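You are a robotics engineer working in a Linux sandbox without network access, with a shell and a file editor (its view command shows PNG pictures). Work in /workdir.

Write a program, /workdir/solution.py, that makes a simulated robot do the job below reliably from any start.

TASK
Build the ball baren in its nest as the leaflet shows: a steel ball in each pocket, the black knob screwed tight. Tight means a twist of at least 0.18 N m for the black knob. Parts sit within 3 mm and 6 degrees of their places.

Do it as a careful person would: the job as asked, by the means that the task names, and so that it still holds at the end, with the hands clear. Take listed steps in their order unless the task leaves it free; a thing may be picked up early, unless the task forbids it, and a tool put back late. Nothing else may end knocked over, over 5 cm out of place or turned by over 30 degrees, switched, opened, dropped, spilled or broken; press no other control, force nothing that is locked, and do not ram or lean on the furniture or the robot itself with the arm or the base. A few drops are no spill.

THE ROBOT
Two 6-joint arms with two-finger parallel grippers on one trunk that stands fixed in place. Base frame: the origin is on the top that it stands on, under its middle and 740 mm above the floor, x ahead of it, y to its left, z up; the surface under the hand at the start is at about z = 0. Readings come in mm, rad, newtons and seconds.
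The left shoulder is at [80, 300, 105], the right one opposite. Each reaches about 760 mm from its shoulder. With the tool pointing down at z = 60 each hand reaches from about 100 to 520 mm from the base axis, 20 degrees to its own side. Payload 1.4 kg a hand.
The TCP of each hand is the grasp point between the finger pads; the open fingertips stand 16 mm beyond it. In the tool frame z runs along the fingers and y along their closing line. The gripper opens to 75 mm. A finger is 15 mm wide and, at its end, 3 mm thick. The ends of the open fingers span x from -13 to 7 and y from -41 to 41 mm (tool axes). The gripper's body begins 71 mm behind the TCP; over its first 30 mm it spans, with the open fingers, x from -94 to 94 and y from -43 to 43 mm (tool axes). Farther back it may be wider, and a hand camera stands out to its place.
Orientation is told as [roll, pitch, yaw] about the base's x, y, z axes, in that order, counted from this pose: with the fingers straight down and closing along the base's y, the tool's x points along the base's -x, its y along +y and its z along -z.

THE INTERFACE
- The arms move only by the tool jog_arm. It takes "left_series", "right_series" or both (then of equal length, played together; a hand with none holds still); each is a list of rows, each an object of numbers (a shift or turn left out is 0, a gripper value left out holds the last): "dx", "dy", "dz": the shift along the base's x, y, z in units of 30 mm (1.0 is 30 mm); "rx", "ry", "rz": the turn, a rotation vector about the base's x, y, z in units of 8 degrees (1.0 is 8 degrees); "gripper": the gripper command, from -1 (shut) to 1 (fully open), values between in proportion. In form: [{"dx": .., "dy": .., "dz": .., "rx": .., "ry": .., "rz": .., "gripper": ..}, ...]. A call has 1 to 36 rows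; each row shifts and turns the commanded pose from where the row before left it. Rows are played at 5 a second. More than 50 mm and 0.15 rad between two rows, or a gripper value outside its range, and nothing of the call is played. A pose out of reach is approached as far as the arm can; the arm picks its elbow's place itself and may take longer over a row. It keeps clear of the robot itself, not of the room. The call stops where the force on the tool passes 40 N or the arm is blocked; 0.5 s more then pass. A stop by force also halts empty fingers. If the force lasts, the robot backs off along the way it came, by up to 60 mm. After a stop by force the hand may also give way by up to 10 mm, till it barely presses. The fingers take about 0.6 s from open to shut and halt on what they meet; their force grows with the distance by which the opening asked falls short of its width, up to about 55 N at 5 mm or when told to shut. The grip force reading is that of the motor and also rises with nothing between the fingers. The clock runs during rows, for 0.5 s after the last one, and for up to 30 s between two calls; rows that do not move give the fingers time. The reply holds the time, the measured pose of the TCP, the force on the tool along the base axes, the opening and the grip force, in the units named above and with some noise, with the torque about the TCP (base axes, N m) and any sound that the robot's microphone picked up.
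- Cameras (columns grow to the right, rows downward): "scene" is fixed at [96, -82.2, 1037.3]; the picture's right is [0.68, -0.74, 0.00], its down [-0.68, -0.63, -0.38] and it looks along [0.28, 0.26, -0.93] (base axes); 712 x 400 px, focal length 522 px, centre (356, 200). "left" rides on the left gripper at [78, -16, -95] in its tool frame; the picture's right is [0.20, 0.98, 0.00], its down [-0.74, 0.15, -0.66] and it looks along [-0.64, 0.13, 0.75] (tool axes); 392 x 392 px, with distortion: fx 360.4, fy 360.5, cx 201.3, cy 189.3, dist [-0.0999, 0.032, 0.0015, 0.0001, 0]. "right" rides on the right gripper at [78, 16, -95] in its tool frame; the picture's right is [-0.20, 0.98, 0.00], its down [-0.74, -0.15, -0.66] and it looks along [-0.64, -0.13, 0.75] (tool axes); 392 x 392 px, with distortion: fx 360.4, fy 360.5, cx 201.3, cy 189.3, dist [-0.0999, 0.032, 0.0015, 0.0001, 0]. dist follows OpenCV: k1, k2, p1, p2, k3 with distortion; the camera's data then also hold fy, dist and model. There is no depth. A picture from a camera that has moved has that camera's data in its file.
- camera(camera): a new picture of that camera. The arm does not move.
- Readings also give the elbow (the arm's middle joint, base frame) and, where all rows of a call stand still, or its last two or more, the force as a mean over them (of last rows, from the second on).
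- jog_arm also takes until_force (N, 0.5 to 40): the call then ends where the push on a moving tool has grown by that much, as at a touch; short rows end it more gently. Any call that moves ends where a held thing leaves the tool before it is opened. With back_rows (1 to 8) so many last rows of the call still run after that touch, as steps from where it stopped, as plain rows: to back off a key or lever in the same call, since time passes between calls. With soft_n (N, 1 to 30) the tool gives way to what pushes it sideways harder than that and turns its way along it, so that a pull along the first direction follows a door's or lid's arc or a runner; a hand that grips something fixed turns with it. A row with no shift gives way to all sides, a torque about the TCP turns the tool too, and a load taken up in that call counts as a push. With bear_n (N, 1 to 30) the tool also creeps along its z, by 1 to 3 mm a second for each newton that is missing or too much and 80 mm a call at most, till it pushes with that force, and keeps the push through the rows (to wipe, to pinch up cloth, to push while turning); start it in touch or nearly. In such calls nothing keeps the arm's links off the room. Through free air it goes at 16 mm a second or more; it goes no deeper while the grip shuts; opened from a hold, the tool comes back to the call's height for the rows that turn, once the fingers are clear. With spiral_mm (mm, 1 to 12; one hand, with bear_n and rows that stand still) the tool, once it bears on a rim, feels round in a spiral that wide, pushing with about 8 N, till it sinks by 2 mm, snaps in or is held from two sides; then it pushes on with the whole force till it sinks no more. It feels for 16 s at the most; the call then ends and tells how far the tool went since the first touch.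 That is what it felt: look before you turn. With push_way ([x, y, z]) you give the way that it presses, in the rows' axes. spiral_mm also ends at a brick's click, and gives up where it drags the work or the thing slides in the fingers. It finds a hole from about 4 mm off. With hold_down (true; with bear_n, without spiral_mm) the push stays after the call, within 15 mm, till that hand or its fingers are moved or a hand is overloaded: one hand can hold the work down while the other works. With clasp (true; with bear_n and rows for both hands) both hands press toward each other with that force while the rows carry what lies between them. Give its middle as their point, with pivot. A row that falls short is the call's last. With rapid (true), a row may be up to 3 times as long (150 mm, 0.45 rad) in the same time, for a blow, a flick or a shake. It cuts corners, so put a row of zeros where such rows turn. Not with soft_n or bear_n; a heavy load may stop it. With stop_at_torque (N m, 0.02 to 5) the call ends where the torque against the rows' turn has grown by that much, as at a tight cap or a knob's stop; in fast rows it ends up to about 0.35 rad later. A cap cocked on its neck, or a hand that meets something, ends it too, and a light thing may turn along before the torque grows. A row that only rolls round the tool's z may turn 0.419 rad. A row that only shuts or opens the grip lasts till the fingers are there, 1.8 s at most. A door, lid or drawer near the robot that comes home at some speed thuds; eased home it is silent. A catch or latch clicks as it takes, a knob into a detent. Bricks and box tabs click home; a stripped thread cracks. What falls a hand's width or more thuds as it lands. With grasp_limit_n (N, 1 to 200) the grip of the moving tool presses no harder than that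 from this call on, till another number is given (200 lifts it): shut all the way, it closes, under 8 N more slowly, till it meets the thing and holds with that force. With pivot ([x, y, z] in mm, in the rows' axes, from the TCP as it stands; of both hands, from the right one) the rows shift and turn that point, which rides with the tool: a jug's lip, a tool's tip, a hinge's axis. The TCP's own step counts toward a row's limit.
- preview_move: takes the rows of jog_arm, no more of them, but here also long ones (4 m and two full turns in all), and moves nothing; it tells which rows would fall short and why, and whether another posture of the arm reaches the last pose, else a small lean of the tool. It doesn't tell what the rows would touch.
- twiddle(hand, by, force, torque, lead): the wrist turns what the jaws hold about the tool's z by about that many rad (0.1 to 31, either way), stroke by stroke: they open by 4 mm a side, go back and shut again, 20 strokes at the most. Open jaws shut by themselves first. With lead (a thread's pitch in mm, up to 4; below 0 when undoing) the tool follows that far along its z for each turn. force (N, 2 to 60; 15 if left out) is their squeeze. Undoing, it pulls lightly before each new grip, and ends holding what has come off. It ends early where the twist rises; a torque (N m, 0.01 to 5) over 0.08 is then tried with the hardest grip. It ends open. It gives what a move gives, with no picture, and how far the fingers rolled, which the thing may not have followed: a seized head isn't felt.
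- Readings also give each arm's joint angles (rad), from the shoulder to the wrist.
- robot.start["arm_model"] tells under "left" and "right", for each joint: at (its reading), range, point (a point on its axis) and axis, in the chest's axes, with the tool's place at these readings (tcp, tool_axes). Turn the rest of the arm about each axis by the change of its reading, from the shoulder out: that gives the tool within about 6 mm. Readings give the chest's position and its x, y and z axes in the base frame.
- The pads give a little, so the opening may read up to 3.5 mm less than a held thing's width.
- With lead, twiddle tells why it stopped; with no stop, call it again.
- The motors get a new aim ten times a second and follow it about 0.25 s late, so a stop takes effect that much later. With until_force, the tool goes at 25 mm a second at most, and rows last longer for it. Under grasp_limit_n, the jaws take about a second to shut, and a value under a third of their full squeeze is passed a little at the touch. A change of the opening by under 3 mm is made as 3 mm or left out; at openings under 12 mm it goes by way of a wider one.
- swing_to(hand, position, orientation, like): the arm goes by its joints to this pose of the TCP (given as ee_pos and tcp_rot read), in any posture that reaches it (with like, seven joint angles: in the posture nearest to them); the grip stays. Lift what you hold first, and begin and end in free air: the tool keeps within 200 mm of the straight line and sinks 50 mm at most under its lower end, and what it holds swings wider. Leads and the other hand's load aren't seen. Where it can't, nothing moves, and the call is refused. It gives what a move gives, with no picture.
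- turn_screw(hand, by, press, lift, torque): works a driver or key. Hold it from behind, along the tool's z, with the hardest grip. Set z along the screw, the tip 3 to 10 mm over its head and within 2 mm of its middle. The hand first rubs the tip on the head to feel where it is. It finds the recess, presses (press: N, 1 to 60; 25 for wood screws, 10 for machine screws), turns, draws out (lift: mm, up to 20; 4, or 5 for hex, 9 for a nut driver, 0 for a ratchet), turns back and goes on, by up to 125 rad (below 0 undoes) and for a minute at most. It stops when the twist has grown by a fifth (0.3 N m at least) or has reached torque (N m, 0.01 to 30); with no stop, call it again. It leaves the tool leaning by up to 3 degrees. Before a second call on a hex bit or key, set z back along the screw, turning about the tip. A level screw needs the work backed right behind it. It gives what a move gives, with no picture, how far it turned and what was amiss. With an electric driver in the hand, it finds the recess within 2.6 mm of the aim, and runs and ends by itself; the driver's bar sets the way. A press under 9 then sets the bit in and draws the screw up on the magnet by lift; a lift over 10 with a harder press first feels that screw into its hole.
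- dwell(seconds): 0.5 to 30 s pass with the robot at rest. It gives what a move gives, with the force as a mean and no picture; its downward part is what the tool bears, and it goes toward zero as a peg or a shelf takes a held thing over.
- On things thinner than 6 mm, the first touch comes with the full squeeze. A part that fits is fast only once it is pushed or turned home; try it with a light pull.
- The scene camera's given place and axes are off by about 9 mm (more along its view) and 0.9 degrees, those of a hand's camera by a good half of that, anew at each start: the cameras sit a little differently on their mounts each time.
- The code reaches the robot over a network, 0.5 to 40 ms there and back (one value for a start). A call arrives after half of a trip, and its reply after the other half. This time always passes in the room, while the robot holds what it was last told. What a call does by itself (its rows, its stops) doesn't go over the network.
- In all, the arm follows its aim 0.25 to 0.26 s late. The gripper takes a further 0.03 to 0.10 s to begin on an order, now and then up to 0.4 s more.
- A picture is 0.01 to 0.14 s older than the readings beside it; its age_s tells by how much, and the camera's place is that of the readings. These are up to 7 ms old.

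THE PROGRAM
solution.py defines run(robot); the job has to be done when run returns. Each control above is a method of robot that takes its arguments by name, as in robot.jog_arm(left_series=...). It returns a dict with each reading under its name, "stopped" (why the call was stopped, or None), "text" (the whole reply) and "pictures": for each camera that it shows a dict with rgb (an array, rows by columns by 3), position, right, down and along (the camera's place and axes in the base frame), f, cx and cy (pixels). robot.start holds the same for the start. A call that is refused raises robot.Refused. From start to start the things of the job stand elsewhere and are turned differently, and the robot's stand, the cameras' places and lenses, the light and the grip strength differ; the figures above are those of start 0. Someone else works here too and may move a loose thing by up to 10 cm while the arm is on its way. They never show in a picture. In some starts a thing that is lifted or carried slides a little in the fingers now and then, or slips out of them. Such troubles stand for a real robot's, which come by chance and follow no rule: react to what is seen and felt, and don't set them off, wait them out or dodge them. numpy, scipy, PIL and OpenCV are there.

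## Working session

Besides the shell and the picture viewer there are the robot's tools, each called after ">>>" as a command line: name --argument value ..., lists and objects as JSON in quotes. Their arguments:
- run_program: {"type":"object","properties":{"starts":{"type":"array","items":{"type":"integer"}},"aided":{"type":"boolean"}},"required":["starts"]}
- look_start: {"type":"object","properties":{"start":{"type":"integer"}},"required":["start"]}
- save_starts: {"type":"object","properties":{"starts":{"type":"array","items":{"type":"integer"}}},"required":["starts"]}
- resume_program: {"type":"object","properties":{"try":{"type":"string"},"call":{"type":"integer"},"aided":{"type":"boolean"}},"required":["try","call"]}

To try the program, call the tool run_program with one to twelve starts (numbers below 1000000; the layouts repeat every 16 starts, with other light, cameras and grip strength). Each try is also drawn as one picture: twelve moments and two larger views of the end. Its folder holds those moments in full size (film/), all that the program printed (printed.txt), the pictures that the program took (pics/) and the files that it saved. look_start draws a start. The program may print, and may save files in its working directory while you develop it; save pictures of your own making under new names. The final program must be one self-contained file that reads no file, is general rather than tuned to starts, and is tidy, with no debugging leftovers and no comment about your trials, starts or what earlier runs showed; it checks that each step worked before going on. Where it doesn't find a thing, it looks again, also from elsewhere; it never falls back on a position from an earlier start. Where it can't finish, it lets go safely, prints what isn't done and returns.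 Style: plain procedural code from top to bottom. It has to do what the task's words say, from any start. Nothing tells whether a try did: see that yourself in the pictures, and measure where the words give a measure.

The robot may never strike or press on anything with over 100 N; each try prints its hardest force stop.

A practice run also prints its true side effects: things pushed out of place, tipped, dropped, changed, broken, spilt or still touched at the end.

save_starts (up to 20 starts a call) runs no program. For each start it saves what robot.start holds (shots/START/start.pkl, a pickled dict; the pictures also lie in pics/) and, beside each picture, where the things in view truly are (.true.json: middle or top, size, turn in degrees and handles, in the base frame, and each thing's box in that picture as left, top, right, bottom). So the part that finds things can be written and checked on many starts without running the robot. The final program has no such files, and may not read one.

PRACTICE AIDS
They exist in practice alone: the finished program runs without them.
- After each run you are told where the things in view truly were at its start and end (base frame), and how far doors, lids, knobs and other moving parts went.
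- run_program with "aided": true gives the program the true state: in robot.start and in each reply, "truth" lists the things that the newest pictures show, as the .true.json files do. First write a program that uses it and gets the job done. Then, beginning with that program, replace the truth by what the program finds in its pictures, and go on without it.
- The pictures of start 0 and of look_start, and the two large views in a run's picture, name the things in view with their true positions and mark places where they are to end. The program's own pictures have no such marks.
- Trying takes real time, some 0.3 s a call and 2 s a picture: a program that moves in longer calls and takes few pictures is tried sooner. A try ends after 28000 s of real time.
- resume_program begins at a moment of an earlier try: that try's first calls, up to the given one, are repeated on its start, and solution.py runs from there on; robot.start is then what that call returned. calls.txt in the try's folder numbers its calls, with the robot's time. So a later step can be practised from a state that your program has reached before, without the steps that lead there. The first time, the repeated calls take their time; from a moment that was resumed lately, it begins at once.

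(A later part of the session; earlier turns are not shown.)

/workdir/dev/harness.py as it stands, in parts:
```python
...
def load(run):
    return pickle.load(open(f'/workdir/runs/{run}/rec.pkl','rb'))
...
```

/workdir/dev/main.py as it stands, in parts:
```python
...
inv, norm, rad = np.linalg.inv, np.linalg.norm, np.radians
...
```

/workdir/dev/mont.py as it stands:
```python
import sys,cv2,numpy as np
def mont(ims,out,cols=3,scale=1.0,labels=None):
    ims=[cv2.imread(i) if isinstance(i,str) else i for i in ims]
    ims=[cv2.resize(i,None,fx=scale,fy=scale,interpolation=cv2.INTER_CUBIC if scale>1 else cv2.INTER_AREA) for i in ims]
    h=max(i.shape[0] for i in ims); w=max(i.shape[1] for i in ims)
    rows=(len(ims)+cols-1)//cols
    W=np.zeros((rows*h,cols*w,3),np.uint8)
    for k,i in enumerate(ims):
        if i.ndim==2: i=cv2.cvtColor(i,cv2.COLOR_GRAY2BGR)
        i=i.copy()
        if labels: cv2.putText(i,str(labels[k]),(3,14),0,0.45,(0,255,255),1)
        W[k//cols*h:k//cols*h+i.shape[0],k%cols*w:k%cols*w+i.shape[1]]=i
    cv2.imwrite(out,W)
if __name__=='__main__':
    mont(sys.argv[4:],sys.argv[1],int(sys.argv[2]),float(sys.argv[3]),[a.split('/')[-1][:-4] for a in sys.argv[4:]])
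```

```bash
cd /workdir; sed -n 1250,1700p dev/main.py
```

```text
        options = [(pocket, *pocket_holds(job, arm, pocket, grip[:3, 3])) for pocket in np.flatnonzero(~job['filled'])]
        if not any(np.isfinite(costs).any() for _, _, costs in options):
            return set_aside(job, arm, 'ball', grip)
        pocket, poses, costs = min(options, key=lambda option: option[2].min())
        goal = poses[costs.argmin()]
        travel(job, arm, shifted(goal, 25 * UP), place(grip, rim_points('ball')))
        if not holding(job, arm, 'ball'):
            break
        move(job, arm, shifted(goal, 2 * UP), 5, until_force=12)
        job['filled'][pocket] = True
        if settle(job, arm, goal, 1.5, 3) < 3.5:
            break
        rise(job, arm, 58)
    set_opening(job, arm, 24)
    rise(job, arm, 58)
    read_pockets(job, look(job, arm))


def fill_pockets(job):
    for _ in range(24):
        put_ball(job)
        if job['filled'].all() or not loose(job, 'ball'):
            check_pockets(job, nearest_arm(job))
        if job['filled'].all():
            return
    raise Trouble('%d pockets are still empty' % sum(~job['filled']))


def nearest_arm(job):
    return min(job['arms'], key=lambda arm: norm(job['plate'][:2, 3] - arm['points'][0][:2]) + 120 * arm['parked'])


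# ---------------------------------------------------------------- the parts on the stud

def stud_costs(job, arm, kind):
    """The cost of each hold at the stud; where the arm cannot use it there, that of passing the part on."""
    seat = ENTRY_AND_SEAT[kind][1]
    poses = holds_on({'kind': kind, 'pose': on_stud(job, seat)}, bearing(arm, job['plate'][:3, 3]) + SWINGS, LEANS)
    costs = hold_costs(job, arm, poses, PARTS[kind]['width'] + 10, [], (0, OVER_STUD - seat)) + 0.02 * np.abs(SWINGS)
    if kind == 'knob':
        costs += 2 * np.maximum(np.abs(LEANS - 5) - 10, 0)
    return np.array([min(costs[LEANS == lean].min(), 60) for lean in LEANS])


def screwing_arm(job):
    return min(job['arms'], key=lambda arm: norm(job['plate'][:2, 3] - arm['points'][0][:2] - arm['errors'][FOOT][:2]))


def best_turn(job, arm, kind, grip, spot, rises):
    """The tool pose that holds a part upright at this spot most easily, or None."""
    poses = frame(turn(np.multiply.outer(rad(np.arange(0, 360, 10.0)), UP)), spot) @ inv(grip)
    swings = (yaw_of(poses) - bearing(arm, spot) + 180) % 360 - 180
    costs = hold_costs(job, arm, poses, PARTS[kind]['width'] + 10, posts_but(job, job), rises) + 0.02 * np.abs(swings)
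    return poses[costs.argmin()] if np.isfinite(costs.min()) else None


def measure_grip(job, arm, kind, grip):
    """How the part sits in the fingers now, in which it may have slid or swung; also notes where the work is."""
    view = look(job, arm)
    from_hand, pads = dict(view, pose=camera_mount(arm)), frame(origin=FINGERTIPS - 4 * UP)
    squash = (view['width'] + 0.5) / PARTS[kind]['width'] if kind == 'ring' else 1
    shape = inv(grip) @ np.diag([1, squash, 1, 1]) @ grip
    tried = [(*best_shift(from_hand, kind, pads @ nudge([0, 0, 0, 0, swing, 0]) @ inv(pads) @ grip @ shape, 8, np.eye(3)[::2]), swing)
             for swing in (0, -7, 7, -15, 15, -24, 24, -35, 35)]
    tried.sort(key=lambda way: 0.003 * abs(way[2]) - way[0])
    starts = [grip @ shape] + [pose for _, pose, _ in tried[:2]]
    score, pose = max((best_fit(from_hand, kind, pose, [3, 1, 3, 1.5, 3, 1.5], 3) for pose in starts), key=lambda fit: fit[0])
    grip = pose @ inv(shape) if score > 0.55 else grip
    locate_work(job, mask_part(view, kind, view['tool'] @ grip), job['mounted'])
    return grip


def underside(job, arm, grip):
    return (tool_now(job, arm) @ grip)[2, 3]


def at_height(pose, grip, height):
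    return shifted(pose, (height - (pose @ grip)[2, 3]) * UP)


def dab(job, arm, lift, shift, drop):
    """Lifts, shifts and lowers the hand, always coming from one side so that the joints' play lies alike."""
    aside = 5 * unit(np.cross(UP, job['plate'][:3, 3] - arm['points'][0]))
    steps = [lift * UP / 2] * 2 + [-aside] + [(aside + np.r_[shift, 0]) / 3] * 3 + [-drop * UP / 5] * 5
    play(job, arm, rows_between(frame(origin=np.cumsum([0 * UP] + steps, axis=0))) + [{}])


def mouth_of(kind, grip):
    """The point of a held part that meets the stud or the hub first, in tool axes."""
    return place(grip, [(STUD_Z - ENTRY_AND_SEAT[kind][0]) * UP * (kind != 'ring')])[0]


def off_axis(job, arm, kind, grip):
    return place(tool_now(job, arm), [mouth_of(kind, grip)])[0, :2] - job['plate'][:2, 3]


def line_up(job, arm, kind, grip, goal):
    """Brings a held part just above where it enters and takes a last look; returns its grip."""
    entry = ENTRY_AND_SEAT[kind][0]
    if entry < STUD_Z:
        settle(job, arm, at_height(goal, grip, STUD_Z + 4), 1.5, 3, mouth_of(kind, grip))
    move(job, arm, at_height(goal, grip, entry + 5), 5, until_force=12)
    settle(job, arm, at_height(goal, grip, entry + 3), 1.0, 4, mouth_of(kind, grip))
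    dab(job, arm, 0, -off_axis(job, arm, kind, grip), 0)
    return measure_grip(job, arm, kind, grip)


def find_hole(job, arm, kind, grip):
    """Touches the part down on the likeliest places, one after the other, till it goes on."""
    entry, spots = ENTRY_AND_SEAT[kind][0], np.transpose(grid(*[np.arange(-5, 5.1, 0.5)] * 2))
    odds, lift, drop = np.exp(-norm(spots, axis=1) / 1.3), 0, underside(job, arm, grip) - entry + 5
    for attempt in range(16):
        dab(job, arm, lift, spots[odds.argmax()] - off_axis(job, arm, kind, grip), drop)
        for _ in range(3):
            if push_now(job, arm) < 8 and underside(job, arm, grip) > entry - 4.5:
                play(job, arm, [{'dz': -2 / 30}, {}])
        job.setdefault('dabs', []).append((attempt, spots[odds.argmax()], off_axis(job, arm, kind, grip), underside(job, arm, grip) - entry))
        if underside(job, arm, grip) < entry - 4 or not holding(job, arm, kind):
            return True
        odds *= 1 - 0.9 * np.exp(-np.square(spots - off_axis(job, arm, kind, grip)).sum(1) / 1.2)
        lift = drop = 9
    dab(job, arm, lift, [0, 0], 0)
    return False


def bring_over_stud(job, arm, kind, grip):
    """Carries a part over the stud; returns its measured grip and the tool pose that holds it on the stud's axis."""
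    seat = ENTRY_AND_SEAT[kind][1]
    for measured in (False, True):
        goal = best_turn(job, arm, kind, grip, on_stud(job, seat)[:3, 3], (0, OVER_STUD - seat))
        if goal is None or kind == 'knob' and tilt_of(-goal[:3, 2]) > 22:
            return set_aside(job, arm, kind, grip)
        travel(job, arm, at_height(goal, grip, OVER_STUD), place(grip, rim_points(kind, 30)))
        if not holding(job, arm, kind):
            return None
        if not measured:
            grip = measure_grip(job, arm, kind, grip)
    return grip, goal


def slide_on(job, arm, kind, grip, goal):
    """Lowers a held part along the stud and lets it go; keeps hold and returns False if it will not go down."""
    grip = line_up(job, arm, kind, grip, goal)
    if tilt_of((tool_now(job, arm) @ grip)[:3, 2]) > 5 or not find_hole(job, arm, kind, grip):
        return False
    seat, entered = ENTRY_AND_SEAT[kind][1], tool_now(job, arm)
    for _ in range(3):
        if underside(job, arm, grip) > seat + 1.2:
            move(job, arm, at_height(entered, grip, seat - 1), 3, until_force=10)
    set_opening(job, arm, PARTS[kind]['width'] + 10)
    rise(job, arm, STUD_Z + 10)
    return True


def find_on_stud(job, arm, kind):
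    """The part as it sits on the stud, at whatever height and tilt, or None if it is not there."""
    seat = ENTRY_AND_SEAT[kind][1]
    radius, height = PARTS[kind]['profile'].max(0)
    view = look_at(job, arm, on_stud(job, seat + height)[:3, 3], 160 + radius, yaw_of(tool_now(job, arm)), 10)
    locate_work(job, mask_part(view, kind, on_stud(job, seat)), job['mounted'])
    flat, rises = on_stud(job, seat), np.multiply.outer(np.arange(4, STUD_Z - seat + 1, 0.7), UP)
    starts = [flat, shifted(flat, rises[match(view, kind, flat, rises).argmax()])]
    fits = [best_fit(view, kind, pose, [1, 1, 2, 2, 2, 5], 2) for pose in starts]
    tried = [best_shift(view, kind, frame(upright(axis), flat[:3, 3] + lift * UP), PARTS[kind]['bore'])
             for axis in [UP] + cone(10, 8) + cone(22, 10) for lift in (3, 8, 13)]
    fits += [best_fit(view, kind, pose, [2, 2, 3, 4, 4, 4], 2) for _, pose in sorted(tried, key=lambda way: -way[0])[:3]]
    score, pose = fits[np.argmax([score + 0.05 * (i == 0) for i, (score, _) in enumerate(fits)])]
    return {'kind': kind, 'pose': pose, 'score': score} if score > 0.6 else None


def seated(job, thing):
    off = thing['pose'][:3, 3] - on_stud(job, ENTRY_AND_SEAT[thing['kind']][1] + 0.5)[:3, 3]
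    return np.abs(off).max() < 3.3 and tilt_of(axis_of(thing)) < 6


def free_spots(job, kind):
    """Places on the bare half of the board with room for a part, the handiest first."""
    x, y = grid(np.arange(-75, 106, 20), np.arange(-260, 101, 20))
    spots = place(job['plate'], np.c_[x, y, 0 * x + BOARD_Z - PLATE_Z])
    room = room_between(posts_but(job), spots) - PARTS[kind]['profile'][:, 0].max()
    reach = norm(spots[:, :2] - screwing_arm(job)['points'][0][:2], axis=1)
    costs = np.maximum(50 - room, 0) + 5 * np.maximum(20 - room, 0) + 0.2 * np.maximum(np.abs(reach - 260) - 70, 0)
    return spots[np.argsort(costs)], np.sort(costs)


def set_aside(job, arm, kind, grip):
    """Puts a held thing down, as upright as the grip allows, where it can be taken anew."""
    options = []
    for spot, cost in zip(*free_spots(job, kind)):
        if len(options) >= 3 and cost >= min(option[0] for option in options):
            break
        rotations = attitude(bearing(arm, spot) + SWINGS, LEANS)
        lowest = place(frame(rotations) @ grip, rim_points(kind))[..., 2].min(1)
        poses = frame(rotations, spot - (rotations @ grip[:3, 3]) * [1, 1, 0] - np.multiply.outer(lowest, UP))
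        costs = hold_costs(job, arm, poses, PARTS[kind]['width'] + 14, posts_but(job)) + PLAIN_COSTS + cost
        costs += 2 * tilt_of(rotations @ grip[:3, 2]) * (kind != 'ball')
        options += [(costs.min(), poses[costs.argmin()])] * int(np.isfinite(costs.min()))
        if len(options) >= 12:
            break
    if not options:
        raise Trouble('there is no place to put the %s down' % kind)
    goal = min(options, key=lambda option: option[0])[1]
    travel(job, arm, shifted(goal, 20 * UP), place(grip, rim_points(kind, 30)))
    move(job, arm, shifted(goal, 3 * UP), 4, until_force=10)
    settle(job, arm, goal, 1.0, 3)
    set_opening(job, arm, PARTS[kind]['width'] + 14)
    thing = {'kind': kind, 'pose': goal @ grip, 'score': 0}
    rise(job, arm, max(top for _, top in bulk(thing)) + 15)
    job['things'].append(thing)


def mount(job, kind):
    """Puts a part on the stud and sees that it has gone all the way down."""
    for _ in range(10):
        taken = fetch(job, kind, lambda arm: stud_costs(job, arm, kind))
        if taken is None:
            continue
        arm, grip = taken
        for _ in range(3):
            over = bring_over_stud(job, arm, kind, grip)
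            if over is None or slide_on(job, arm, kind, *over):
                break
            grip = over[0]
            move(job, arm, at_height(over[1], grip, OVER_STUD), 4)
        else:
            set_aside(job, arm, kind, grip)
        thing = None if loose(job, kind) else find_on_stud(job, arm, kind)
        if thing is not None and seated(job, thing):
            job['mounted'].append(kind)
            job['stack'] += bulk(thing)
            return
        job['things'] += [thing] * (thing is not None)
    raise Trouble('the %s is not on the stud' % kind)


# ---------------------------------------------------------------- the knob

WRIST_LAG = 2.5
TIGHT = 0.6


def about_axis(pose, point, angles):
    """The pose turned clockwise by these angles (degrees) about the vertical through a point."""
    rotations = turn(np.multiply.outer(-rad(angles), UP))
    return frame(rotations, point - rotations @ point) @ pose


def longest_stroke(job, arm, grip, height):
    """The tool pose from which the knob, held like this at this height, can be turned farthest, and how far."""
    spot = on_stud(job, height)[:3, 3]
    square = frame(origin=spot) @ inv(grip)
    poses = about_axis(square, spot, yaw_of(square) - bearing(arm, spot) + np.arange(-105, 106, 5))
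    usable = hold_costs(job, arm, poses, 66, posts_but(job, job), (0, 6)) < 12
    runs = [np.argmin(np.r_[usable[first:], False]) for first in range(len(poses))]
    return poses[np.argmax(runs)], 5.0 * (max(runs) - 1)


def twist(job, arm, grip, angle, pace, shift=0 * UP, **options):
    """Turns the hand clockwise about the knob's axis, by pace degrees a row; tells why it stopped, if it did."""
    now, count = tool_now(job, arm), int(np.ceil(abs(angle) / pace))
    pivot = (now @ grip)[:3, 3] + WRIST_LAG * np.sign(angle) * now[:3, 1]
    way = [joints_now(job, arm)]
    for goal in shifted(about_axis(now, pivot, np.arange(1, count + 1) * angle / count), shift):
        way.append(solve(arm, goal, way[-1], margin=0.02)[0])
    return follow(job, arm, np.array(way), 1, **options)


def head_start(job, arm):
    """The shift that makes up for the wrist's trailing at the start of a clockwise turn."""
    return -WRIST_LAG * tool_now(job, arm)[:3, 1]


def off_tip(job, arm, grip):
    """How far the knob that rests on the stud's tip is from its middle."""
    eye, knob = ((tool_now(job, arm) @ pose)[:3, 3] for pose in (camera_mount(arm), grip))
    return (eye + (knob - eye) * (STUD_Z - 0.3 - eye[2]) / (knob[2] - eye[2]) - job['plate'][:3, 3]) * [1, 1, 0]


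def cover_in_sight(job, arm, grip, lifts):
    """Where the cover under the held knob is, in the camera's axes."""
    view = mask_part(look(job, arm), 'knob', tool_now(job, arm) @ grip)
    fits = [best_fit(view, 'cover', on_stud(job, ENTRY_AND_SEAT['cover'][1] + lift), [3, 3, 3, 1, 1, 1], 3) for lift in lifts]
    return (inv(view['pose']) @ max(fits, key=lambda fit: fit[0])[1])[:3, 3]


def thread_holds(job, arm, grip):
    """Pulls lightly on the knob and sees whether the work comes along."""
    before, low, pull = cover_in_sight(job, arm, grip, [0]), underside(job, arm, grip), 0.0
    while underside(job, arm, grip) < low + 2.5 and pull < 16:
        step = 3.0 if push_now(job, arm) > 4 else 1.5
        play(job, arm, [{'dz': step / 30}, {}])
        pull += step
    lift = underside(job, arm, grip) - low
    slip = norm(cover_in_sight(job, arm, grip, [0, lift]) - before)
    job['pull'] = (lift, slip, pull)
    play(job, arm, [{'dz': -pull / 90}] * 3 + [{}])
    return lift > 2 and slip < 0.45 * lift


def start_thread(job, arm, grip):
    """Turns the knob on the stud's tip, steering it to the middle, till the thread takes; tells whether it did."""
    goal, span = longest_stroke(job, arm, grip, STUD_Z)
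    if span < 72:
        return False
    travel(job, arm, at_height(goal, grip, OVER_STUD), place(grip, rim_points('knob', 30)))
    grip = line_up(job, arm, 'knob', grip, goal)
    dab(job, arm, 0, -off_axis(job, arm, 'knob', grip), underside(job, arm, grip) - STUD_Z + 4)
    turned = 0
    for aim in (0, 1.2, -1.2, 0, 2, -2, 0.6, -0.6):
        if turned + 36 > span:
            twist(job, arm, grip, -turned, 8)
            turned = 0
        for step in range(3):
            if not holding(job, arm, 'knob'):
                return False
            grip = measure_grip(job, arm, 'knob', grip)
            steer = aim * tool_now(job, arm)[:3, 0] * [1, 1, 0] - off_tip(job, arm, grip)
            job.setdefault('steer', []).append((steer, push_now(job, arm)))
            press = np.clip((push_now(job, arm) - 8) / 4, -1.5, 1.5) * UP
            twist(job, arm, grip, 12, 4, 0.8 * steer + press + head_start(job, arm) * (turned == 0))
            turned += 12
        if thread_holds(job, arm, grip):
            return True
    twist(job, arm, grip, -turned, 8)
    return False


def sight_knob(job, arm, guess):
    """The knob's pose on the stud, from a picture between the open fingers; None if it is not there."""
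    view = look(job, arm)
    locate_work(job, mask_part(view, 'knob', guess), STACK[:-1])
    flat = shifted(guess, (job['plate'][:3, 3] - guess[:3, 3]) * [1, 1, 0])
    rises = np.multiply.outer(np.arange(-4, 4.1, 0.5), UP)
    start = shifted(flat, rises[match(view, 'knob', flat, rises).argmax()])
    score, pose = best_fit(view, 'knob', start, [0.3, 0.3, 2, 0.3, 0.3, 8], 2)
    return pose if score > 0.6 else None


def plan_stroke(job, knob):
    """The arm, its grip on two flats of the knob and the angle through which it can then turn it."""
    plans = []
    for arm, lean in ((arm, lean) for arm in job['arms'] for lean in (6.0, 13.0, 20.0)):
        square = holds_on({'kind': 'knob', 'pose': knob}, np.degrees(np.arctan2(knob[1, 0], knob[0, 0])), lean)
        start, span = longest_stroke(job, arm, inv(square) @ knob, knob[2, 3])
        lost = (yaw_of(start) - yaw_of(square)) % 30
        hold = about_axis(start, start[:3, 3] + start[:3, :3] @ (inv(square) @ knob)[:3, 3], lost)
        plans.append((span - lean - 60 * arm['parked'], arm, inv(hold) @ knob, span - lost))
    return max(plans, key=lambda plan: plan[0])[1:]


def torque_now(job, arm):
    return job['reply'][arm['name'] + '_ft_torque'][2]


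def stroke(job, arm, grip, span):
    """Turns the gripped knob, slowly once it resists; tells whether it has become tight."""
    first = yaw_of(tool_now(job, arm))
    if not twist(job, arm, grip, span, 6, head_start(job, arm) - UP, stop_at_torque=0.25):
        return torque_now(job, arm) > TIGHT
    for _ in range(10):
        if (first - yaw_of(tool_now(job, arm)) + 20) % 360 > span + 20:
            return False
        twist(job, arm, grip, 4, 2)
        if torque_now(job, arm) > TIGHT:
            return True
    return False


def screw_down(job, knob):
    """Turns the knob stroke by stroke till it is tight on the collar."""
    for _ in range(60):
        arm, grip, span = plan_stroke(job, knob)
        set_opening(job, arm, 66)
        travel(job, arm, knob @ inv(grip))
        seen = sight_knob(job, arm, knob)
        if seen is None:
            return False
        knob = shifted(knob, seen[:3, 3] - knob[:3, 3])
        settle(job, arm, knob @ inv(grip), 1.0, 3)
        squeeze(job, arm, 30)
        first = yaw_of(tool_now(job, arm))
        tight = stroke(job, arm, grip, span)
        knob = about_axis(knob, knob[:3, 3], first - yaw_of(tool_now(job, arm)))
        job['torque'] = torque_now(job, arm)
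        set_opening(job, arm, 66)
        if tight and knob[2, 3] < ENTRY_AND_SEAT['knob'][1] + 2.5:
            return True
    return False


def fit_knob(job):
    """Starts the knob on the stud's thread and screws it tight."""
    for _ in range(12):
        taken = fetch(job, 'knob', lambda arm: stud_costs(job, arm, 'knob'))
        over = None if taken is None else bring_over_stud(job, taken[0], 'knob', taken[1])
        if over is None:
            continue
        arm, grip = taken[0], over[0]
        if start_thread(job, arm, grip):
            knob = frame(turn(rad(yaw_of(tool_now(job, arm))) * UP), on_stud(job, STUD_Z - 1)[:3, 3])
            job['stack'] += bulk({'kind': 'knob', 'pose': knob})
            set_opening(job, arm, 66)
            if screw_down(job, knob):
                return job['mounted'].append('knob')
        elif holding(job, arm, 'knob'):
            rise(job, arm, OVER_STUD + 16)
            set_aside(job, arm, 'knob', grip)
    raise Trouble('the knob is not screwed tight')


# ---------------------------------------------------------------- the job

def new_job(robot):
    return {'robot': robot, 'reply': robot.start, 'arms': [make_arm(robot.start, name) for name in ('left', 'right')],
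            'plate': None, 'board': None, 'stack': [(68, PLATE_Z + 5), (10, STUD_Z)], 'filled': np.zeros(len(POCKETS), bool),
            'mounted': [], 'things': [], 'not_found_at': [], 'failed_holds': [], 'surveys': 0}


def let_go(job, arm):
    """Puts down what the hand still holds."""
    if arm['load'] is None or not holding(job, arm, arm['load'][0]):
        return
    rise(job, arm, OVER_STUD + 30)
    try:
        set_aside(job, arm, *arm['load'])
    except Trouble:
        move(job, arm, at_height(tool_now(job, arm), arm['load'][1], TABLE_Z), 4, until_force=10)
        set_opening(job, arm, 75)


def run(robot):
    job = new_job(robot)
    try:
        for arm in job['arms']:
            park(job, arm)
        take_stock(job, get_bearings(job))
        fill_pockets(job)
        for kind in STACK[:-1]:
            mount(job, kind)
        fit_knob(job)
        print('The ball baren is built and its knob is tight.')
    except (Trouble, robot.Refused) as trouble:
        missing = ['balls'] * (not job['filled'].all()) + STACK[len(job['mounted']):]
        print('Stopped: %s. Not in place: %s.' % (trouble, ', '.join(missing)))
    for arm in sorted(job['arms'], key=lambda arm: arm['parked']):
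        let_go(job, arm)
        park(job, arm)
```

```bash
cd /workdir/dev; cat devlog.py harness.py exp12.py exp11.py p1.py t18.py t28.py t39.py
```

```text
"""Development only: prints what the steps do."""
from harness import *
from main import *
def tr(job,name):
    R=job['robot']
    P=[t for t in R.all if t['name']=='ball plate']
    if not P or not R.truth: return ''
    T=job['plate']@inv(frame(origin=[*P[0]['centre'][:2],23]))
    return [(place(T,[t['centre']])[0],t['tilt']) for t in R.truth if t['name'].endswith(name)]
def near(job,th):
    L=tr(job,th['kind'])
    if not L: return ''
    c,t=min(L,key=lambda x:norm(x[0]-middle_of(th))); return 'err %s t%d'%(middle_of(th)-c,t)
def th(t): return None if t is None else '%s %s t%.0f s%.2f'%(t['kind'],middle_of(t).round().astype(int),np.degrees(np.arccos(axis_of(t)[2])),t.get('score',0))
LOG=[]
def wrap(name,fn,loud=lambda r,*a:False):
    f=getattr(M,name)
    def g(*a,**k):
        r=f(*a,**k)
        try:
            m=fn(r,*a,**k); job=a[0]; line='%d %s %s'%(job['robot'].base+len(job['robot'].calls),name,m)
            if m is not None:
                open('log.txt','a').write(line+'\n')
                if loud(r,*a): print(line)
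        except Exception as e: print('log error',name,e)
        return r
    setattr(M,name,g)
def ww(job,arm): return width_now(job,arm)
def dg(g0,g): d=inv(g0)@g; return '%s %s'%(g[:3,3]-g0[:3,3],np.degrees(turn_vector(d[:3,:3])))
wrap('take_stock',lambda r,job,v:'; '.join(th(t) for t in job['things']),lambda r,job,v:job['surveys']>0 and 0)
wrap('look_again',lambda r,job:[t['kind'] for t in job['things']],lambda *a:True)
wrap('fit_arm',lambda r,job,arm,s:'%s n%d %.2f %s'%(arm['name'],len(arm['plate_views']),r,arm['errors'][:6]) if len(arm['plate_views'])>3 else None,lambda r,*a:r>1.2)
wrap('examine',lambda r,job,arm,t,y,l:'%s %s %s %s'%(arm['name'],r,th(t),near(job,t)),lambda r,*a:not r)
wrap('grasp',lambda r,job,arm,t,h:'%s %s w%.1f'%(t['kind'],None if r is None else r[:3,3],ww(job,arm)),lambda r,*a:r is None)
wrap('play',lambda r,job,arm,rows,**k:(r[:75] if r else None) or ([x for x in job['reply'] if 'reach' in x or 'leant' in x or 'heard' in x or 'sound' in x] or None),lambda r,*a:not r or 'left the' in r or 'changed by as' not in r and 'sank' not in r and 'torque grew' not in r)
wrap('read_pockets',lambda r,job,v:''.join('-' if not s else 'o' if f else '.' for s,f in zip(r,job['filled']))+' %s q%.2f'%(job['plate'][:2,3],job['quality']))
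wrap('measure_grip',lambda r,job,arm,k,g:'%s %s'%(k,None if r is None else dg(g,r)),lambda r,job,arm,k,g:r is None or norm(r[:3,3]-g[:3,3])>3)
wrap('slide_on',lambda r,job,arm,k,g,G:'%s %s'%(k,r),lambda r,*a:not r)
wrap('find_on_stud',lambda r,job,arm,k:'%s %s %s'%(th(r),None if r is None else r['pose'][:3,3]-job['plate'][:3,3]*[1,1,0],'' if r is None else near(job,r)),lambda r,job,*a:r is None or not seated(job,r))
_settle=M.settle
def settle2(job,arm,g,tol=.6,*a):
    R=job['robot']; n=len(R.calls); r=_settle(job,arm,g,tol,*a); open('settle.txt','a').write('%d %s %.1f %d %.2f\n'%(R.base+n,arm['name'],tol,len(R.calls)-n,r)); return r
M.settle=settle2
wrap('settle',lambda r,job,arm,g,tol=.6,*a:'%.1f'%r if r>tol*1.5 else None)
wrap('set_aside',lambda r,job,arm,k,g:'%s %s'%(arm['name'],th(job['things'][-1])),lambda *a:True)
def dabs(r,job,arm,k,g):
    d=job.pop('dabs',[]); return '%s %s %s n%d '%(k,arm['name'],r,len(d))+' '.join('(%.1f %.1f z%.1f)'%(*x[2],x[3]) for x in d)
wrap('find_hole',dabs)
wrap('find_hole',lambda r,job,arm,k,g:None if r else k+' FAILED',lambda r,*a:not r)
def tk(job): return [(t['centre'],t['yaw'],t['tilt']) for t in job['robot'].truth or [] if t['name'] in('black knob','ball plate')]
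wrap('thread_holds',lambda r,job,arm,g:'%s %s %s %s'%(r,np.array(job['pull']),' '.join('%s f%.0f'%(s[:2],f) for s,f in job.pop('steer',[])),tk(job)))
wrap('start_thread',lambda r,job,arm,g:'%s %s'%(arm['name'],r),lambda r,*a:not r)
wrap('sight_knob',lambda r,job,arm,g:'%s q%.2f %s'%(None if r is None else r[:3,3],job['quality'],tk(job)),lambda r,*a:r is None)
wrap('stroke',lambda r,job,arm,g,s:'%s %.0f %s t%.2f f%s'%(arm['name'],s,r,torque_now(job,arm),job['reply'][arm['name']+'_force']))
"""Development only: records calls and views of a run."""
import sys, pickle, traceback, copy, time, os
sys.path.insert(0,'/workdir/dev')
import numpy as np
import main as M
np.set_printoptions(precision=1,suppress=True,linewidth=170)
class Rec:
    def __init__(s,robot):
        s._r=robot; s.start=robot.start; s.Refused=robot.Refused; s.calls=[]; s.views=[]; s.truth=robot.start.get('truth'); s.all=list(s.truth or []); s.notes=[]; s.job={}; s.tag=None; s.base=0
    def __getattr__(s,k):
        def f(**kw):
            r=getattr(s._r,k)(**kw); s.calls.append((k,kw,{a:b for a,b in r.items() if a!='text' or r.get('stopped') or k not in('jog_arm','camera')}))
            if r.get('truth'): s.truth=r['truth']; s.all+=r['truth']
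            return r
        return f
def mark(job,name):
    R=job['robot']; n=R.base+len(R.calls)
    pickle.dump((n,{k:v for k,v in job.items() if k!='robot'},R.all),open(f'mark_{name}.pkl','wb')); open('log.txt','a').write(f'mark {name} {n}\n')
def resume(R,run,name):
    R.base,job,R.all=pickle.load(open(f'/workdir/runs/{run}/mark_{name}.pkl','rb')); job['robot']=R; job['reply']=R.start; job.setdefault('not_found_at',[])
    for a in job['arms']: a.setdefault('load',None)
    return job
def record(robot,fn):
    R=Rec(robot); look=M.look
    def look2(job,arm):
        v=look(job,arm); v['call']=len(R.calls); v['truth']=R.truth
        R.views.append(dict(call=len(R.calls),arm=arm['name'],pose=v['pose'].copy(),tool=v['tool'].copy(),joints=v['joints'],reading=v['reading'],width=v['width'],errors=arm['errors'].copy(),tag=(R.tag,[f.name for f in traceback.extract_stack()[-4:-1]]),truth=R.truth,plate=copy.copy(job['plate']),things=copy.deepcopy(job['things']),held=copy.deepcopy(arm.get('held'))))
        R.job=job
        return v
    M.look=look2; t=time.process_time()
    try: fn(R)
    except Exception: traceback.print_exc(file=sys.stdout)
    job={k:v for k,v in getattr(R,'job',{}).items() if k not in('robot','views')}
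    pickle.dump(dict(start=robot.start,calls=R.calls,views=R.views,job=job,notes=R.notes),open('rec.pkl','wb'))
    print('cpu %.0f s'%(time.process_time()-t))
def load(run):
    return pickle.load(open(f'/workdir/runs/{run}/rec.pkl','rb'))
def view_of(D,v,errors=None):
    arm=[dict(a) for a in D['job']['arms'] if a['name']==v['arm']][0]; arm['errors']=v['errors'] if errors is None else arm['errors'] if isinstance(errors,str) else errors
    pic=D['calls'][v['call']-1][2]['pictures'][v['arm']]
    w=M.make_view(pic['rgb'],arm['lens'],None); w.update(v); w['arm']=arm
    return M.posed(arm,w)
def draw(view,pts,s=2,im=None,col=(0,255,0),gamma=1,r=None):
    import cv2
    if im is None: im=cv2.resize((255*(view['rgb'][...,::-1]/255.)**gamma).astype(np.uint8),None,fx=s,fy=s,interpolation=cv2.INTER_CUBIC)
    if len(pts):
      for x,y in (M.pixels_of(view,np.array(pts)[:,:3])+.5)*s-.5:
        if abs(x)<5000 and abs(y)<5000: cv2.circle(im,(int(round(x)),int(round(y))),r if r is not None else 0 if s<3 else 1,col,-1)
    return im
from devlog import *
def after(name,label):
    f=getattr(M,name)
    def g(job,*a):
        r=f(job,*a); mark(job,label(*a)); return r
    setattr(M,name,g)
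after('fill_pockets',lambda:'balls'); after('mount',lambda k:k)
_ts=M.take_stock
def ts(job,v):
    _ts(job,v)
    if job['surveys']==0: mark(job,'found')
M.take_stock=ts
def go(R): M.run(R)
from devlog import *
def go(R):
    job=resume(R,'021_start17','collar'); job['reply']=R.start
    M.fit_knob(job)
    for arm in job['arms']: park(job,arm)
import re
s=open('main.py').read()
def rep(a,b,n=1):
    global s
    assert s.count(a)>=1,a
    assert n!=1 or s.count(a)==1,('many',a)
    s=s.replace(a,b)
def fn(name,new):
    """replace a whole top-level function"""
    global s
    m=re.search(r'^def %s\(.*?(?=^\S|\Z)'%name,s.replace('\ndef %s('%name,'\ndef %s('%name),re.S|re.M) if 0 else None
    i=s.index('\ndef %s('%name)+1
    j=re.search(r'\n\n\n(?=\S)|\Z',s[i:]).start()+i
    s=s[:i]+new.strip('\n')+s[j:] if new.strip() else s[:i]+s[j+3:]
def save(): open('main.py','w').write(s.rstrip('\n')+'\n')
from harness import *
from main import *
from mont import mont
def calls(D,a,b):
  for i,(k,kw,r) in list(enumerate(D['calls']))[a:b]:
    if k=='jog_arm':
        h='left' if 'left_series' in kw else 'right'; rows=kw[h+'_series']; print(i,h[0],'%.1f'%r['time_s'],len(rows),np.array([sum(x.get(a,0) for x in rows)*30 for a in('dx','dy','dz')]),np.array(r[h+'_ee_pos']),np.array(r[h+'_force']),r[h+'_grip_width'],r[h+'_finger_force'],r['stopped'],[x for x in r if ' ' in x and x[:4] not in('left','righ','ches')])
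    else: print(i,k)
if __name__=='__main__':
  D=load(sys.argv[1]); V=[v for v in D['views'] if v['tag'][0]=='hover cover']
  calls(D,V[0]['call']-1,V[0]['call']+8)
  mont([draw(view_of(D,x),[],1) for x in D['views']],'/tmp/m.png',5,0.8)
from t18 import *
run=sys.argv[1]; want=[int(x) for x in sys.argv[2].split(',')]
D=load(run); ims=[]
for v in D['views']:
    if v['call'] in want:
        ims.append(draw(view_of(D,v),[],1,gamma=.8)[:330])
mont(ims,'/tmp/m.png',4,1.0,want)
"""summary of runs: board moves, dabs, odd events"""
from t18 import *
import glob,re
for run in sys.argv[1:]:
  for p in sorted(glob.glob('../runs/%s*/rec.pkl'%run)):
    D=pickle.load(open(p,'rb')); L=open(p.replace('rec.pkl','log.txt')).read(); last=None; out=[]
    for v in D['views']:
        b=[t['centre'][:2] for t in v['truth'] or [] if t['name']=='baren work board']
        if b and (last is None or norm(np.subtract(b[0],last))>1.5): out.append((v['call'],v['tag'][1][-2],b[0])); last=b[0]
    print(p.split('/')[2],len(D['calls']),'dabs',re.findall(r'find_hole (\w+) \w+ \w+ n(\d+)',L),'pulls',L.count('thread_holds'),'strokes',L.count(' stroke '),re.findall(r'stroke .* True (t\S+)',L),'board',out[1:],'grasps',L.count('grasp ball'))
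    for i,(k,kw,r) in enumerate(D['calls']):
        odd=[x for x in r if ' ' in x and not x.startswith(('left_','right_','chest','stops so','stopped in','left joints','right joints','hardest'))]
        if odd: print('   ',i,odd,[r[x] for x in odd if r[x]])
```

```bash
cd /workdir; cut -c1-230 runs/027_start2/log.txt | sed -n 1,140p
```

```text
40 fit_arm left n10 0.60 [ 0.  -0.2  0.5  3.5 -3.3  1. ]
69 fit_arm right n10 0.77 [-0.9 -0.3  0.3 -2.9 -0.5 -3.9]
77 take_stock disc [354 171  16] t0 s1.06; ring [235 438  10] t12 s1.12; cover [319 -69  28] t0 s0.93; collar [115 -42  13] t0 s1.12; knob [ 178 -118   28] t60 s0.92; ball [ 98 178   8] t0 s0.82; ball [325 370  17] t0 s0.82; ball 
mark found 77
81 examine left True ball [ 98 176   8] t0 s1.09 err [-2.4  1.3  0. ] t0
87 grasp ball [ 0.7  0.  10.1] w14.6
95 read_pockets o.---..- [231.8  83.5] q0.95
98 examine left True ball [327 369  17] t0 s1.12 err [2.6 0.3 0. ] t0
104 grasp ball [-0.   0.  10.2] w14.6
112 read_pockets -.---.o- [230.7  82.8] q0.95
115 examine left True ball [205 284  17] t0 s1.22 err [1.  0.8 0. ] t0
121 grasp ball [-0.7  0.   9.9] w14.6
128 read_pockets -.o..--- [231.   83.5] q0.92
132 examine left True ball [159 195  17] t0 s1.14 err [-2.1  0.7 -0. ] t0
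138 grasp ball [-1.6 -0.  10.8] w14.6
146 read_pockets ---.o--. [230.8  83.4] q0.89
149 examine left True ball [388 395  17] t0 s1.10 err [ 2.4  1.6 -0. ] t0
155 grasp ball [-1.1  0.  10.3] w14.9
162 read_pockets o.---.-- [230.6  82.3] q0.95
167 examine left True ball [392 335  17] t0 s1.12 err [ 2.1  0.4 -0. ] t0
173 grasp ball [-0.8  0.   9.8] w14.9
180 read_pockets o---oo-o [231.2  83.4] q0.96
183 examine left True ball [322 410  17] t0 s1.16 err [ 2.4  2.7 -0. ] t0
190 settle 1.8
191 grasp ball [ 1.6 -0.  10.6] w14.6
198 read_pockets ooo--oo- [231.2  82.8] q0.88
202 examine left False ball [ 412 -105    8] t0 s0.24 err [ 158.8 -164.3  -12. ] t38
205 read_pockets ooo.oo-o [231.3  83.4] q0.93
207 read_pockets -oo.oooo [230.6  82.6] q0.96
244 take_stock disc [354 170  16] t0 s1.21; ring [234 438  10] t13 s1.15; cover [318 -70  27] t0 s0.93; collar [116 -41  13] t0 s0.99; knob [ 171 -123   24] t0 s0.93; ball [245 115  31] t0 s0.69
244 look_again ['disc', 'ring', 'cover', 'collar', 'knob', 'ball']
248 read_pockets --o.--o- [229.9  83.8] q0.96
248 read_pockets --o.--o- [229.9  83.8] q0.96
248 examine left False ball [245 115  31] t0 s0.69 err [-8.3  8.6 11. ] t18
252 read_pockets ooo.oo-o [230.4  82.3] q0.95
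254 read_pockets -oo.oooo [231.1  82.6] q0.97
289 take_stock disc [355 170  16] t0 s1.07; ring [233 438  10] t13 s1.02; cover [317 -69  28] t0 s0.97; collar [115 -42  13] t0 s1.09; knob [ 169 -122   24] t0 s0.99; ball [192  92  31] t0 s0.75
289 look_again ['disc', 'ring', 'cover', 'collar', 'knob', 'ball']
295 examine left True ball [195  86  27] t0 s0.89 err [-3.4  2.8  7.5] t28
301 settle 2.1
302 grasp ball [-1.8  0.  11.2] w13.0
303 play stopped in row 5 (left hand): the held thing left the tool; the commanded p
308 read_pockets ooo.ooo- [232.5  83.9] q0.91
308 examine left False ball [195  86  27] t0 s0.89 err [-5.8  1.6  7.5] t34
311 read_pockets ooo.oo-o [231.8  83.2] q0.96
313 read_pockets -oo.oooo [232.   83.3] q0.96
350 take_stock disc [355 170  16] t0 s1.06; ring [233 438  10] t13 s1.10; cover [318 -69  27] t0 s1.01; collar [115 -42  13] t0 s1.13; knob [ 170 -123   24] t0 s0.98; ball [192  92  31] t0 s0.65
350 look_again ['disc', 'ring', 'cover', 'collar', 'knob', 'ball']
356 examine left True ball [194  86  27] t0 s0.88 err [-6.1  2.1  7.5] t34
361 settle 3.9
363 grasp ball None w30.0
367 read_pockets ooo.oo-- [230.2  84.1] q0.98
367 read_pockets ooo.oo-- [230.2  84.1] q0.98
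367 examine left False ball [194  86  27] t0 s0.88 err [-4.3  1.2  7.5] t35
372 read_pockets ooo.oo-o [232.2  83.5] q0.94
374 read_pockets -oo.oooo [231.6  83.1] q0.97
411 take_stock disc [355 170  16] t0 s1.13; ring [234 437  12] t14 s1.15; cover [318 -70  28] t0 s1.03; collar [116 -41  13] t0 s1.00; knob [ 171 -122   24] t0 s0.93; ball [245 115  31] t0 s0.72
411 look_again ['disc', 'ring', 'cover', 'collar', 'knob', 'ball']
415 read_pockets o.o.ooo- [231.2  82.8] q0.86
415 read_pockets o.o.ooo- [231.2  82.8] q0.85
415 examine left False ball [245 115  31] t0 s0.72 err [12.  -0.8 11. ] t10
419 read_pockets ooo.oo-o [231.2  82.9] q0.95
421 read_pockets -oo.oooo [231.7  83. ] q0.95
456 take_stock disc [355 171  16] t0 s1.08; ring [234 439  10] t13 s1.02; cover [318 -69  28] t0 s0.98; collar [114 -43  13] t0 s1.08; knob [ 170 -123   24] t0 s1.00; ball [190  92  31] t0 s0.69
456 look_again ['disc', 'ring', 'cover', 'collar', 'knob', 'ball']
462 examine left False ball [190  92  31] t0 s0.69 err [-9.7  8.8 11. ] t35
466 read_pockets ooo.oo-o [232.6  84.3] q0.93
468 read_pockets -oo.oooo [232.3  83.5] q0.97
505 take_stock disc [355 170  16] t0 s1.09; ring [232 438  10] t13 s1.11; cover [318 -69  27] t0 s0.99; collar [115 -42  13] t0 s1.11; knob [ 170 -123   24] t0 s0.98; ball [192  92  31] t0 s0.65
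505 look_again ['disc', 'ring', 'cover', 'collar', 'knob', 'ball']
511 examine left True ball [192  86  31] t0 s0.83 err [-8.3  1.8 11. ] t35
517 play stopped in row 1 (left hand): the held thing left the tool; the commanded p
519 grasp ball None w30.0
523 examine left True ball [196  89  31] t0 s0.92 err [-2.5  4.6 11. ] t35
530 grasp ball None w30.5
532 read_pockets ooo.o--- [230.2  84. ] q0.98
532 read_pockets ooo.o--- [230.2  84. ] q0.97
532 examine left False ball [196  89  31] t0 s0.92 err [-1.5  2.  11. ] t32
536 read_pockets ooo.oo-o [231.4  83.1] q0.94
538 read_pockets -oo.oooo [230.8  82.4] q0.96
575 take_stock disc [354 170  16] t0 s1.11; ring [234 439  10] t13 s1.16; cover [318 -70  27] t0 s0.93; collar [115 -41  13] t0 s1.01; knob [ 170 -122   24] t0 s0.90; ball [245 115  31] t0 s0.69
575 look_again ['disc', 'ring', 'cover', 'collar', 'knob', 'ball']
579 read_pockets --o.--o- [230.3  83.8] q0.96
579 read_pockets --o.--o- [230.3  83.8] q0.96
579 examine left False ball [245 115  31] t0 s0.69 err [12.3 -1.7 11. ] t12
583 read_pockets ooo.oo-- [230.5  82.4] q0.95
585 read_pockets -oo.oooo [231.   82.9] q0.96
620 take_stock disc [354 170  16] t0 s1.08; ring [233 438  10] t13 s1.01; cover [318 -70  28] t0 s0.97; collar [114 -43  13] t0 s1.10; knob [ 169 -123   24] t0 s0.99; ball [190  95  31] t0 s0.76
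620 look_again ['disc', 'ring', 'cover', 'collar', 'knob', 'ball']
625 read_pockets o--.oooo [231.5  83.1] q0.97
625 examine right False ball [190  95  31] t0 s0.76 err [-8.6  9.3 11. ] t32
628 read_pockets ooo.oo-- [231.6  83.1] q0.94
630 read_pockets -oo.oooo [231.4  83. ] q0.95
668 take_stock disc [355 170  16] t0 s1.09; ring [232 437  12] t14 s1.09; cover [318 -70  27] t0 s0.97; collar [115 -42  13] t0 s1.13; knob [ 170 -124   24] t0 s0.97; ball [225 105  31] t0 s0.59
668 look_again ['disc', 'ring', 'cover', 'collar', 'knob', 'ball']
672 read_pockets -oo.oo-- [230.8  82.7] q0.88
672 examine left False ball [225 105  31] t0 s0.59 err [ -8.5 -10.6  11. ] t12
675 read_pockets ooo.oo-o [230.8  82.5] q0.95
677 read_pockets -oo.oooo [230.8  82.7] q0.96
714 take_stock disc [354 170  16] t0 s1.14; ring [234 437  12] t14 s1.14; cover [318 -69  28] t0 s1.03; collar [116 -41  13] t0 s0.99; knob [ 171 -123   24] t0 s0.92; ball [245 115  31] t0 s0.69
714 look_again ['disc', 'ring', 'cover', 'collar', 'knob', 'ball']
718 read_pockets ooo.ooo- [230.6  82.8] q0.86
718 read_pockets ooo.ooo- [230.6  82.8] q0.86
718 examine left False ball [245 115  31] t0 s0.69 err [11.7 -0.7 11. ] t12
721 read_pockets ooo.oo-o [230.6  82.6] q0.95
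723 read_pockets -oo-oooo [231.   82.9] q0.94
758 take_stock disc [354 169  16] t0 s1.06; ring [233 438  11] t13 s1.02; cover [318 -69  28] t0 s0.97; collar [114 -43  13] t0 s1.06; knob [ 169 -123   24] t0 s1.00; ball [190  95  31] t0 s0.76
758 look_again ['disc', 'ring', 'cover', 'collar', 'knob', 'ball']
763 read_pockets o--.oooo [231.7  83.1] q0.96
763 examine right False ball [190  95  31] t0 s0.76 err [-8.8  9.4 11. ] t32
766 read_pockets ooo.oo-o [230.8  82.9] q0.95
768 read_pockets -oo.oooo [231.   82.6] q0.96
806 take_stock disc [355 170  16] t0 s1.11; ring [232 438  11] t13 s1.11; cover [318 -69  27] t0 s1.00; collar [115 -42  13] t0 s1.12; knob [ 170 -123   24] t0 s0.98; ball [192  92  31] t0 s0.64
806 look_again ['disc', 'ring', 'cover', 'collar', 'knob', 'ball']
811 examine right False ball [192  92  31] t0 s0.64 err [-5.6  7.3 11. ] t32
814 read_pockets ooo.oo-o [230.8  82.8] q0.95
816 read_pockets -oo.oooo [231.   82.9] q0.96
```

```bash
cd /workdir/dev; ls ../runs/027_start2 | head -30; cat > t40.py <<'E'
from t18 import *
D=load(sys.argv[1])
seen={}
for i,(k,kw,r) in enumerate([('s',0,D['start'])]+D['calls']):
    for t in r.get('truth') or []:
        key=(t['name'],tuple(np.round(np.array(t['centre'])/4).astype(int)))
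        if not any(n==t['name'] and norm(np.subtract(c,t['centre']))<3 for n,c in seen):
            seen[(t['name'],tuple(t['centre']))]=i
for (n,c),i in seen.items():
    if len(sys.argv)<3 or sys.argv[2] in n: print(i,n,c)
E
python t40.py 027_start2 | head -70; sed -n 3p ../runs/027_start2/log.txt
```

```text
calls.txt
film
film.png
log.txt
mark_found.pkl
pics
printed.txt
rec.pkl
settle.txt
solution.py
0 steel ball (178.0, 200.0, 17.0)
0 steel ball (117.0, 179.0, 8.0)
0 steel ball (219.0, 290.0, 17.0)
0 steel ball (338.0, 377.0, 17.0)
0 steel ball (333.0, 415.0, 17.0)
0 steel ball (404.0, 345.0, 17.0)
0 steel ball (399.0, 403.0, 17.0)
0 white thrust disc (371.0, 180.0, 16.0)
0 beech cover (339.0, -61.0, 28.0)
0 brass collar (136.0, -36.0, 13.0)
0 black knob (192.0, -116.0, 25.0)
0 yellow t-shirt (372.0, -397.0, 35.0)
0 washing tub (370.0, -410.0, 43.0)
0 ball baren leaflet (545.0, 95.0, 133.0)
0 baren work board (275.0, 90.0, 10.0)
0 ball plate (250.0, 90.0, 44.0)
8 red cushion ring (244.0, 442.0, 11.0)
26 steel ball (126.0, 363.0, 8.0)
88 steel ball (117.0, 178.0, 27.0)
89 steel ball (287.0, 91.0, 58.0)
90 steel ball (285.0, 88.0, 34.0)
91 steel ball (285.0, 88.0, 31.0)
92 steel ball (283.0, 90.0, 20.0)
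105 steel ball (341.0, 377.0, 35.0)
106 steel ball (249.0, 62.0, 58.0)
107 steel ball (251.0, 58.0, 34.0)
108 steel ball (250.0, 59.0, 31.0)
109 steel ball (250.0, 57.0, 20.0)
122 steel ball (222.0, 290.0, 37.0)
123 steel ball (250.0, 123.0, 55.0)
124 steel ball (249.0, 124.0, 36.0)
125 steel ball (250.0, 123.0, 31.0)
126 steel ball (250.0, 123.0, 20.0)
138 steel ball (176.0, 208.0, 17.0)
139 steel ball (177.0, 201.0, 34.0)
140 steel ball (218.0, 95.0, 56.0)
141 steel ball (220.0, 92.0, 33.0)
142 steel ball (219.0, 92.0, 28.0)
144 steel ball (217.0, 90.0, 20.0)
156 steel ball (400.0, 405.0, 34.0)
157 steel ball (272.0, 69.0, 55.0)
158 steel ball (272.0, 69.0, 37.0)
159 steel ball (273.0, 68.0, 32.0)
160 steel ball (273.0, 67.0, 20.0)
174 steel ball (406.0, 345.0, 37.0)
175 steel ball (224.0, 71.0, 57.0)
176 steel ball (229.0, 65.0, 33.0)
178 steel ball (227.0, 67.0, 20.0)
192 steel ball (335.0, 417.0, 37.0)
193 steel ball (267.0, 116.0, 56.0)
194 steel ball (273.0, 117.0, 34.0)
195 steel ball (272.0, 117.0, 30.0)
196 steel ball (273.0, 113.0, 20.0)
77 take_stock disc [354 171  16] t0 s1.06; ring [235 438  10] t12 s1.12; cover [319 -69  28] t0 s0.93; collar [115 -42  13] t0 s1.12; knob [ 178 -118   28] t60 s0.92; ball [ 98 178   8] t0 s0.82; ball [325 370  17] t0 s0.82; ball [202 285  17] t0 s0.80; ball [160 198  17] t0 s0.80; ball [385 395  17] t0 s0.79; ball [390 338  17] t0 s0.77; ball [320 408  17] t0 s0.76; ball [ 412 -105    8] t0 s0.24
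```

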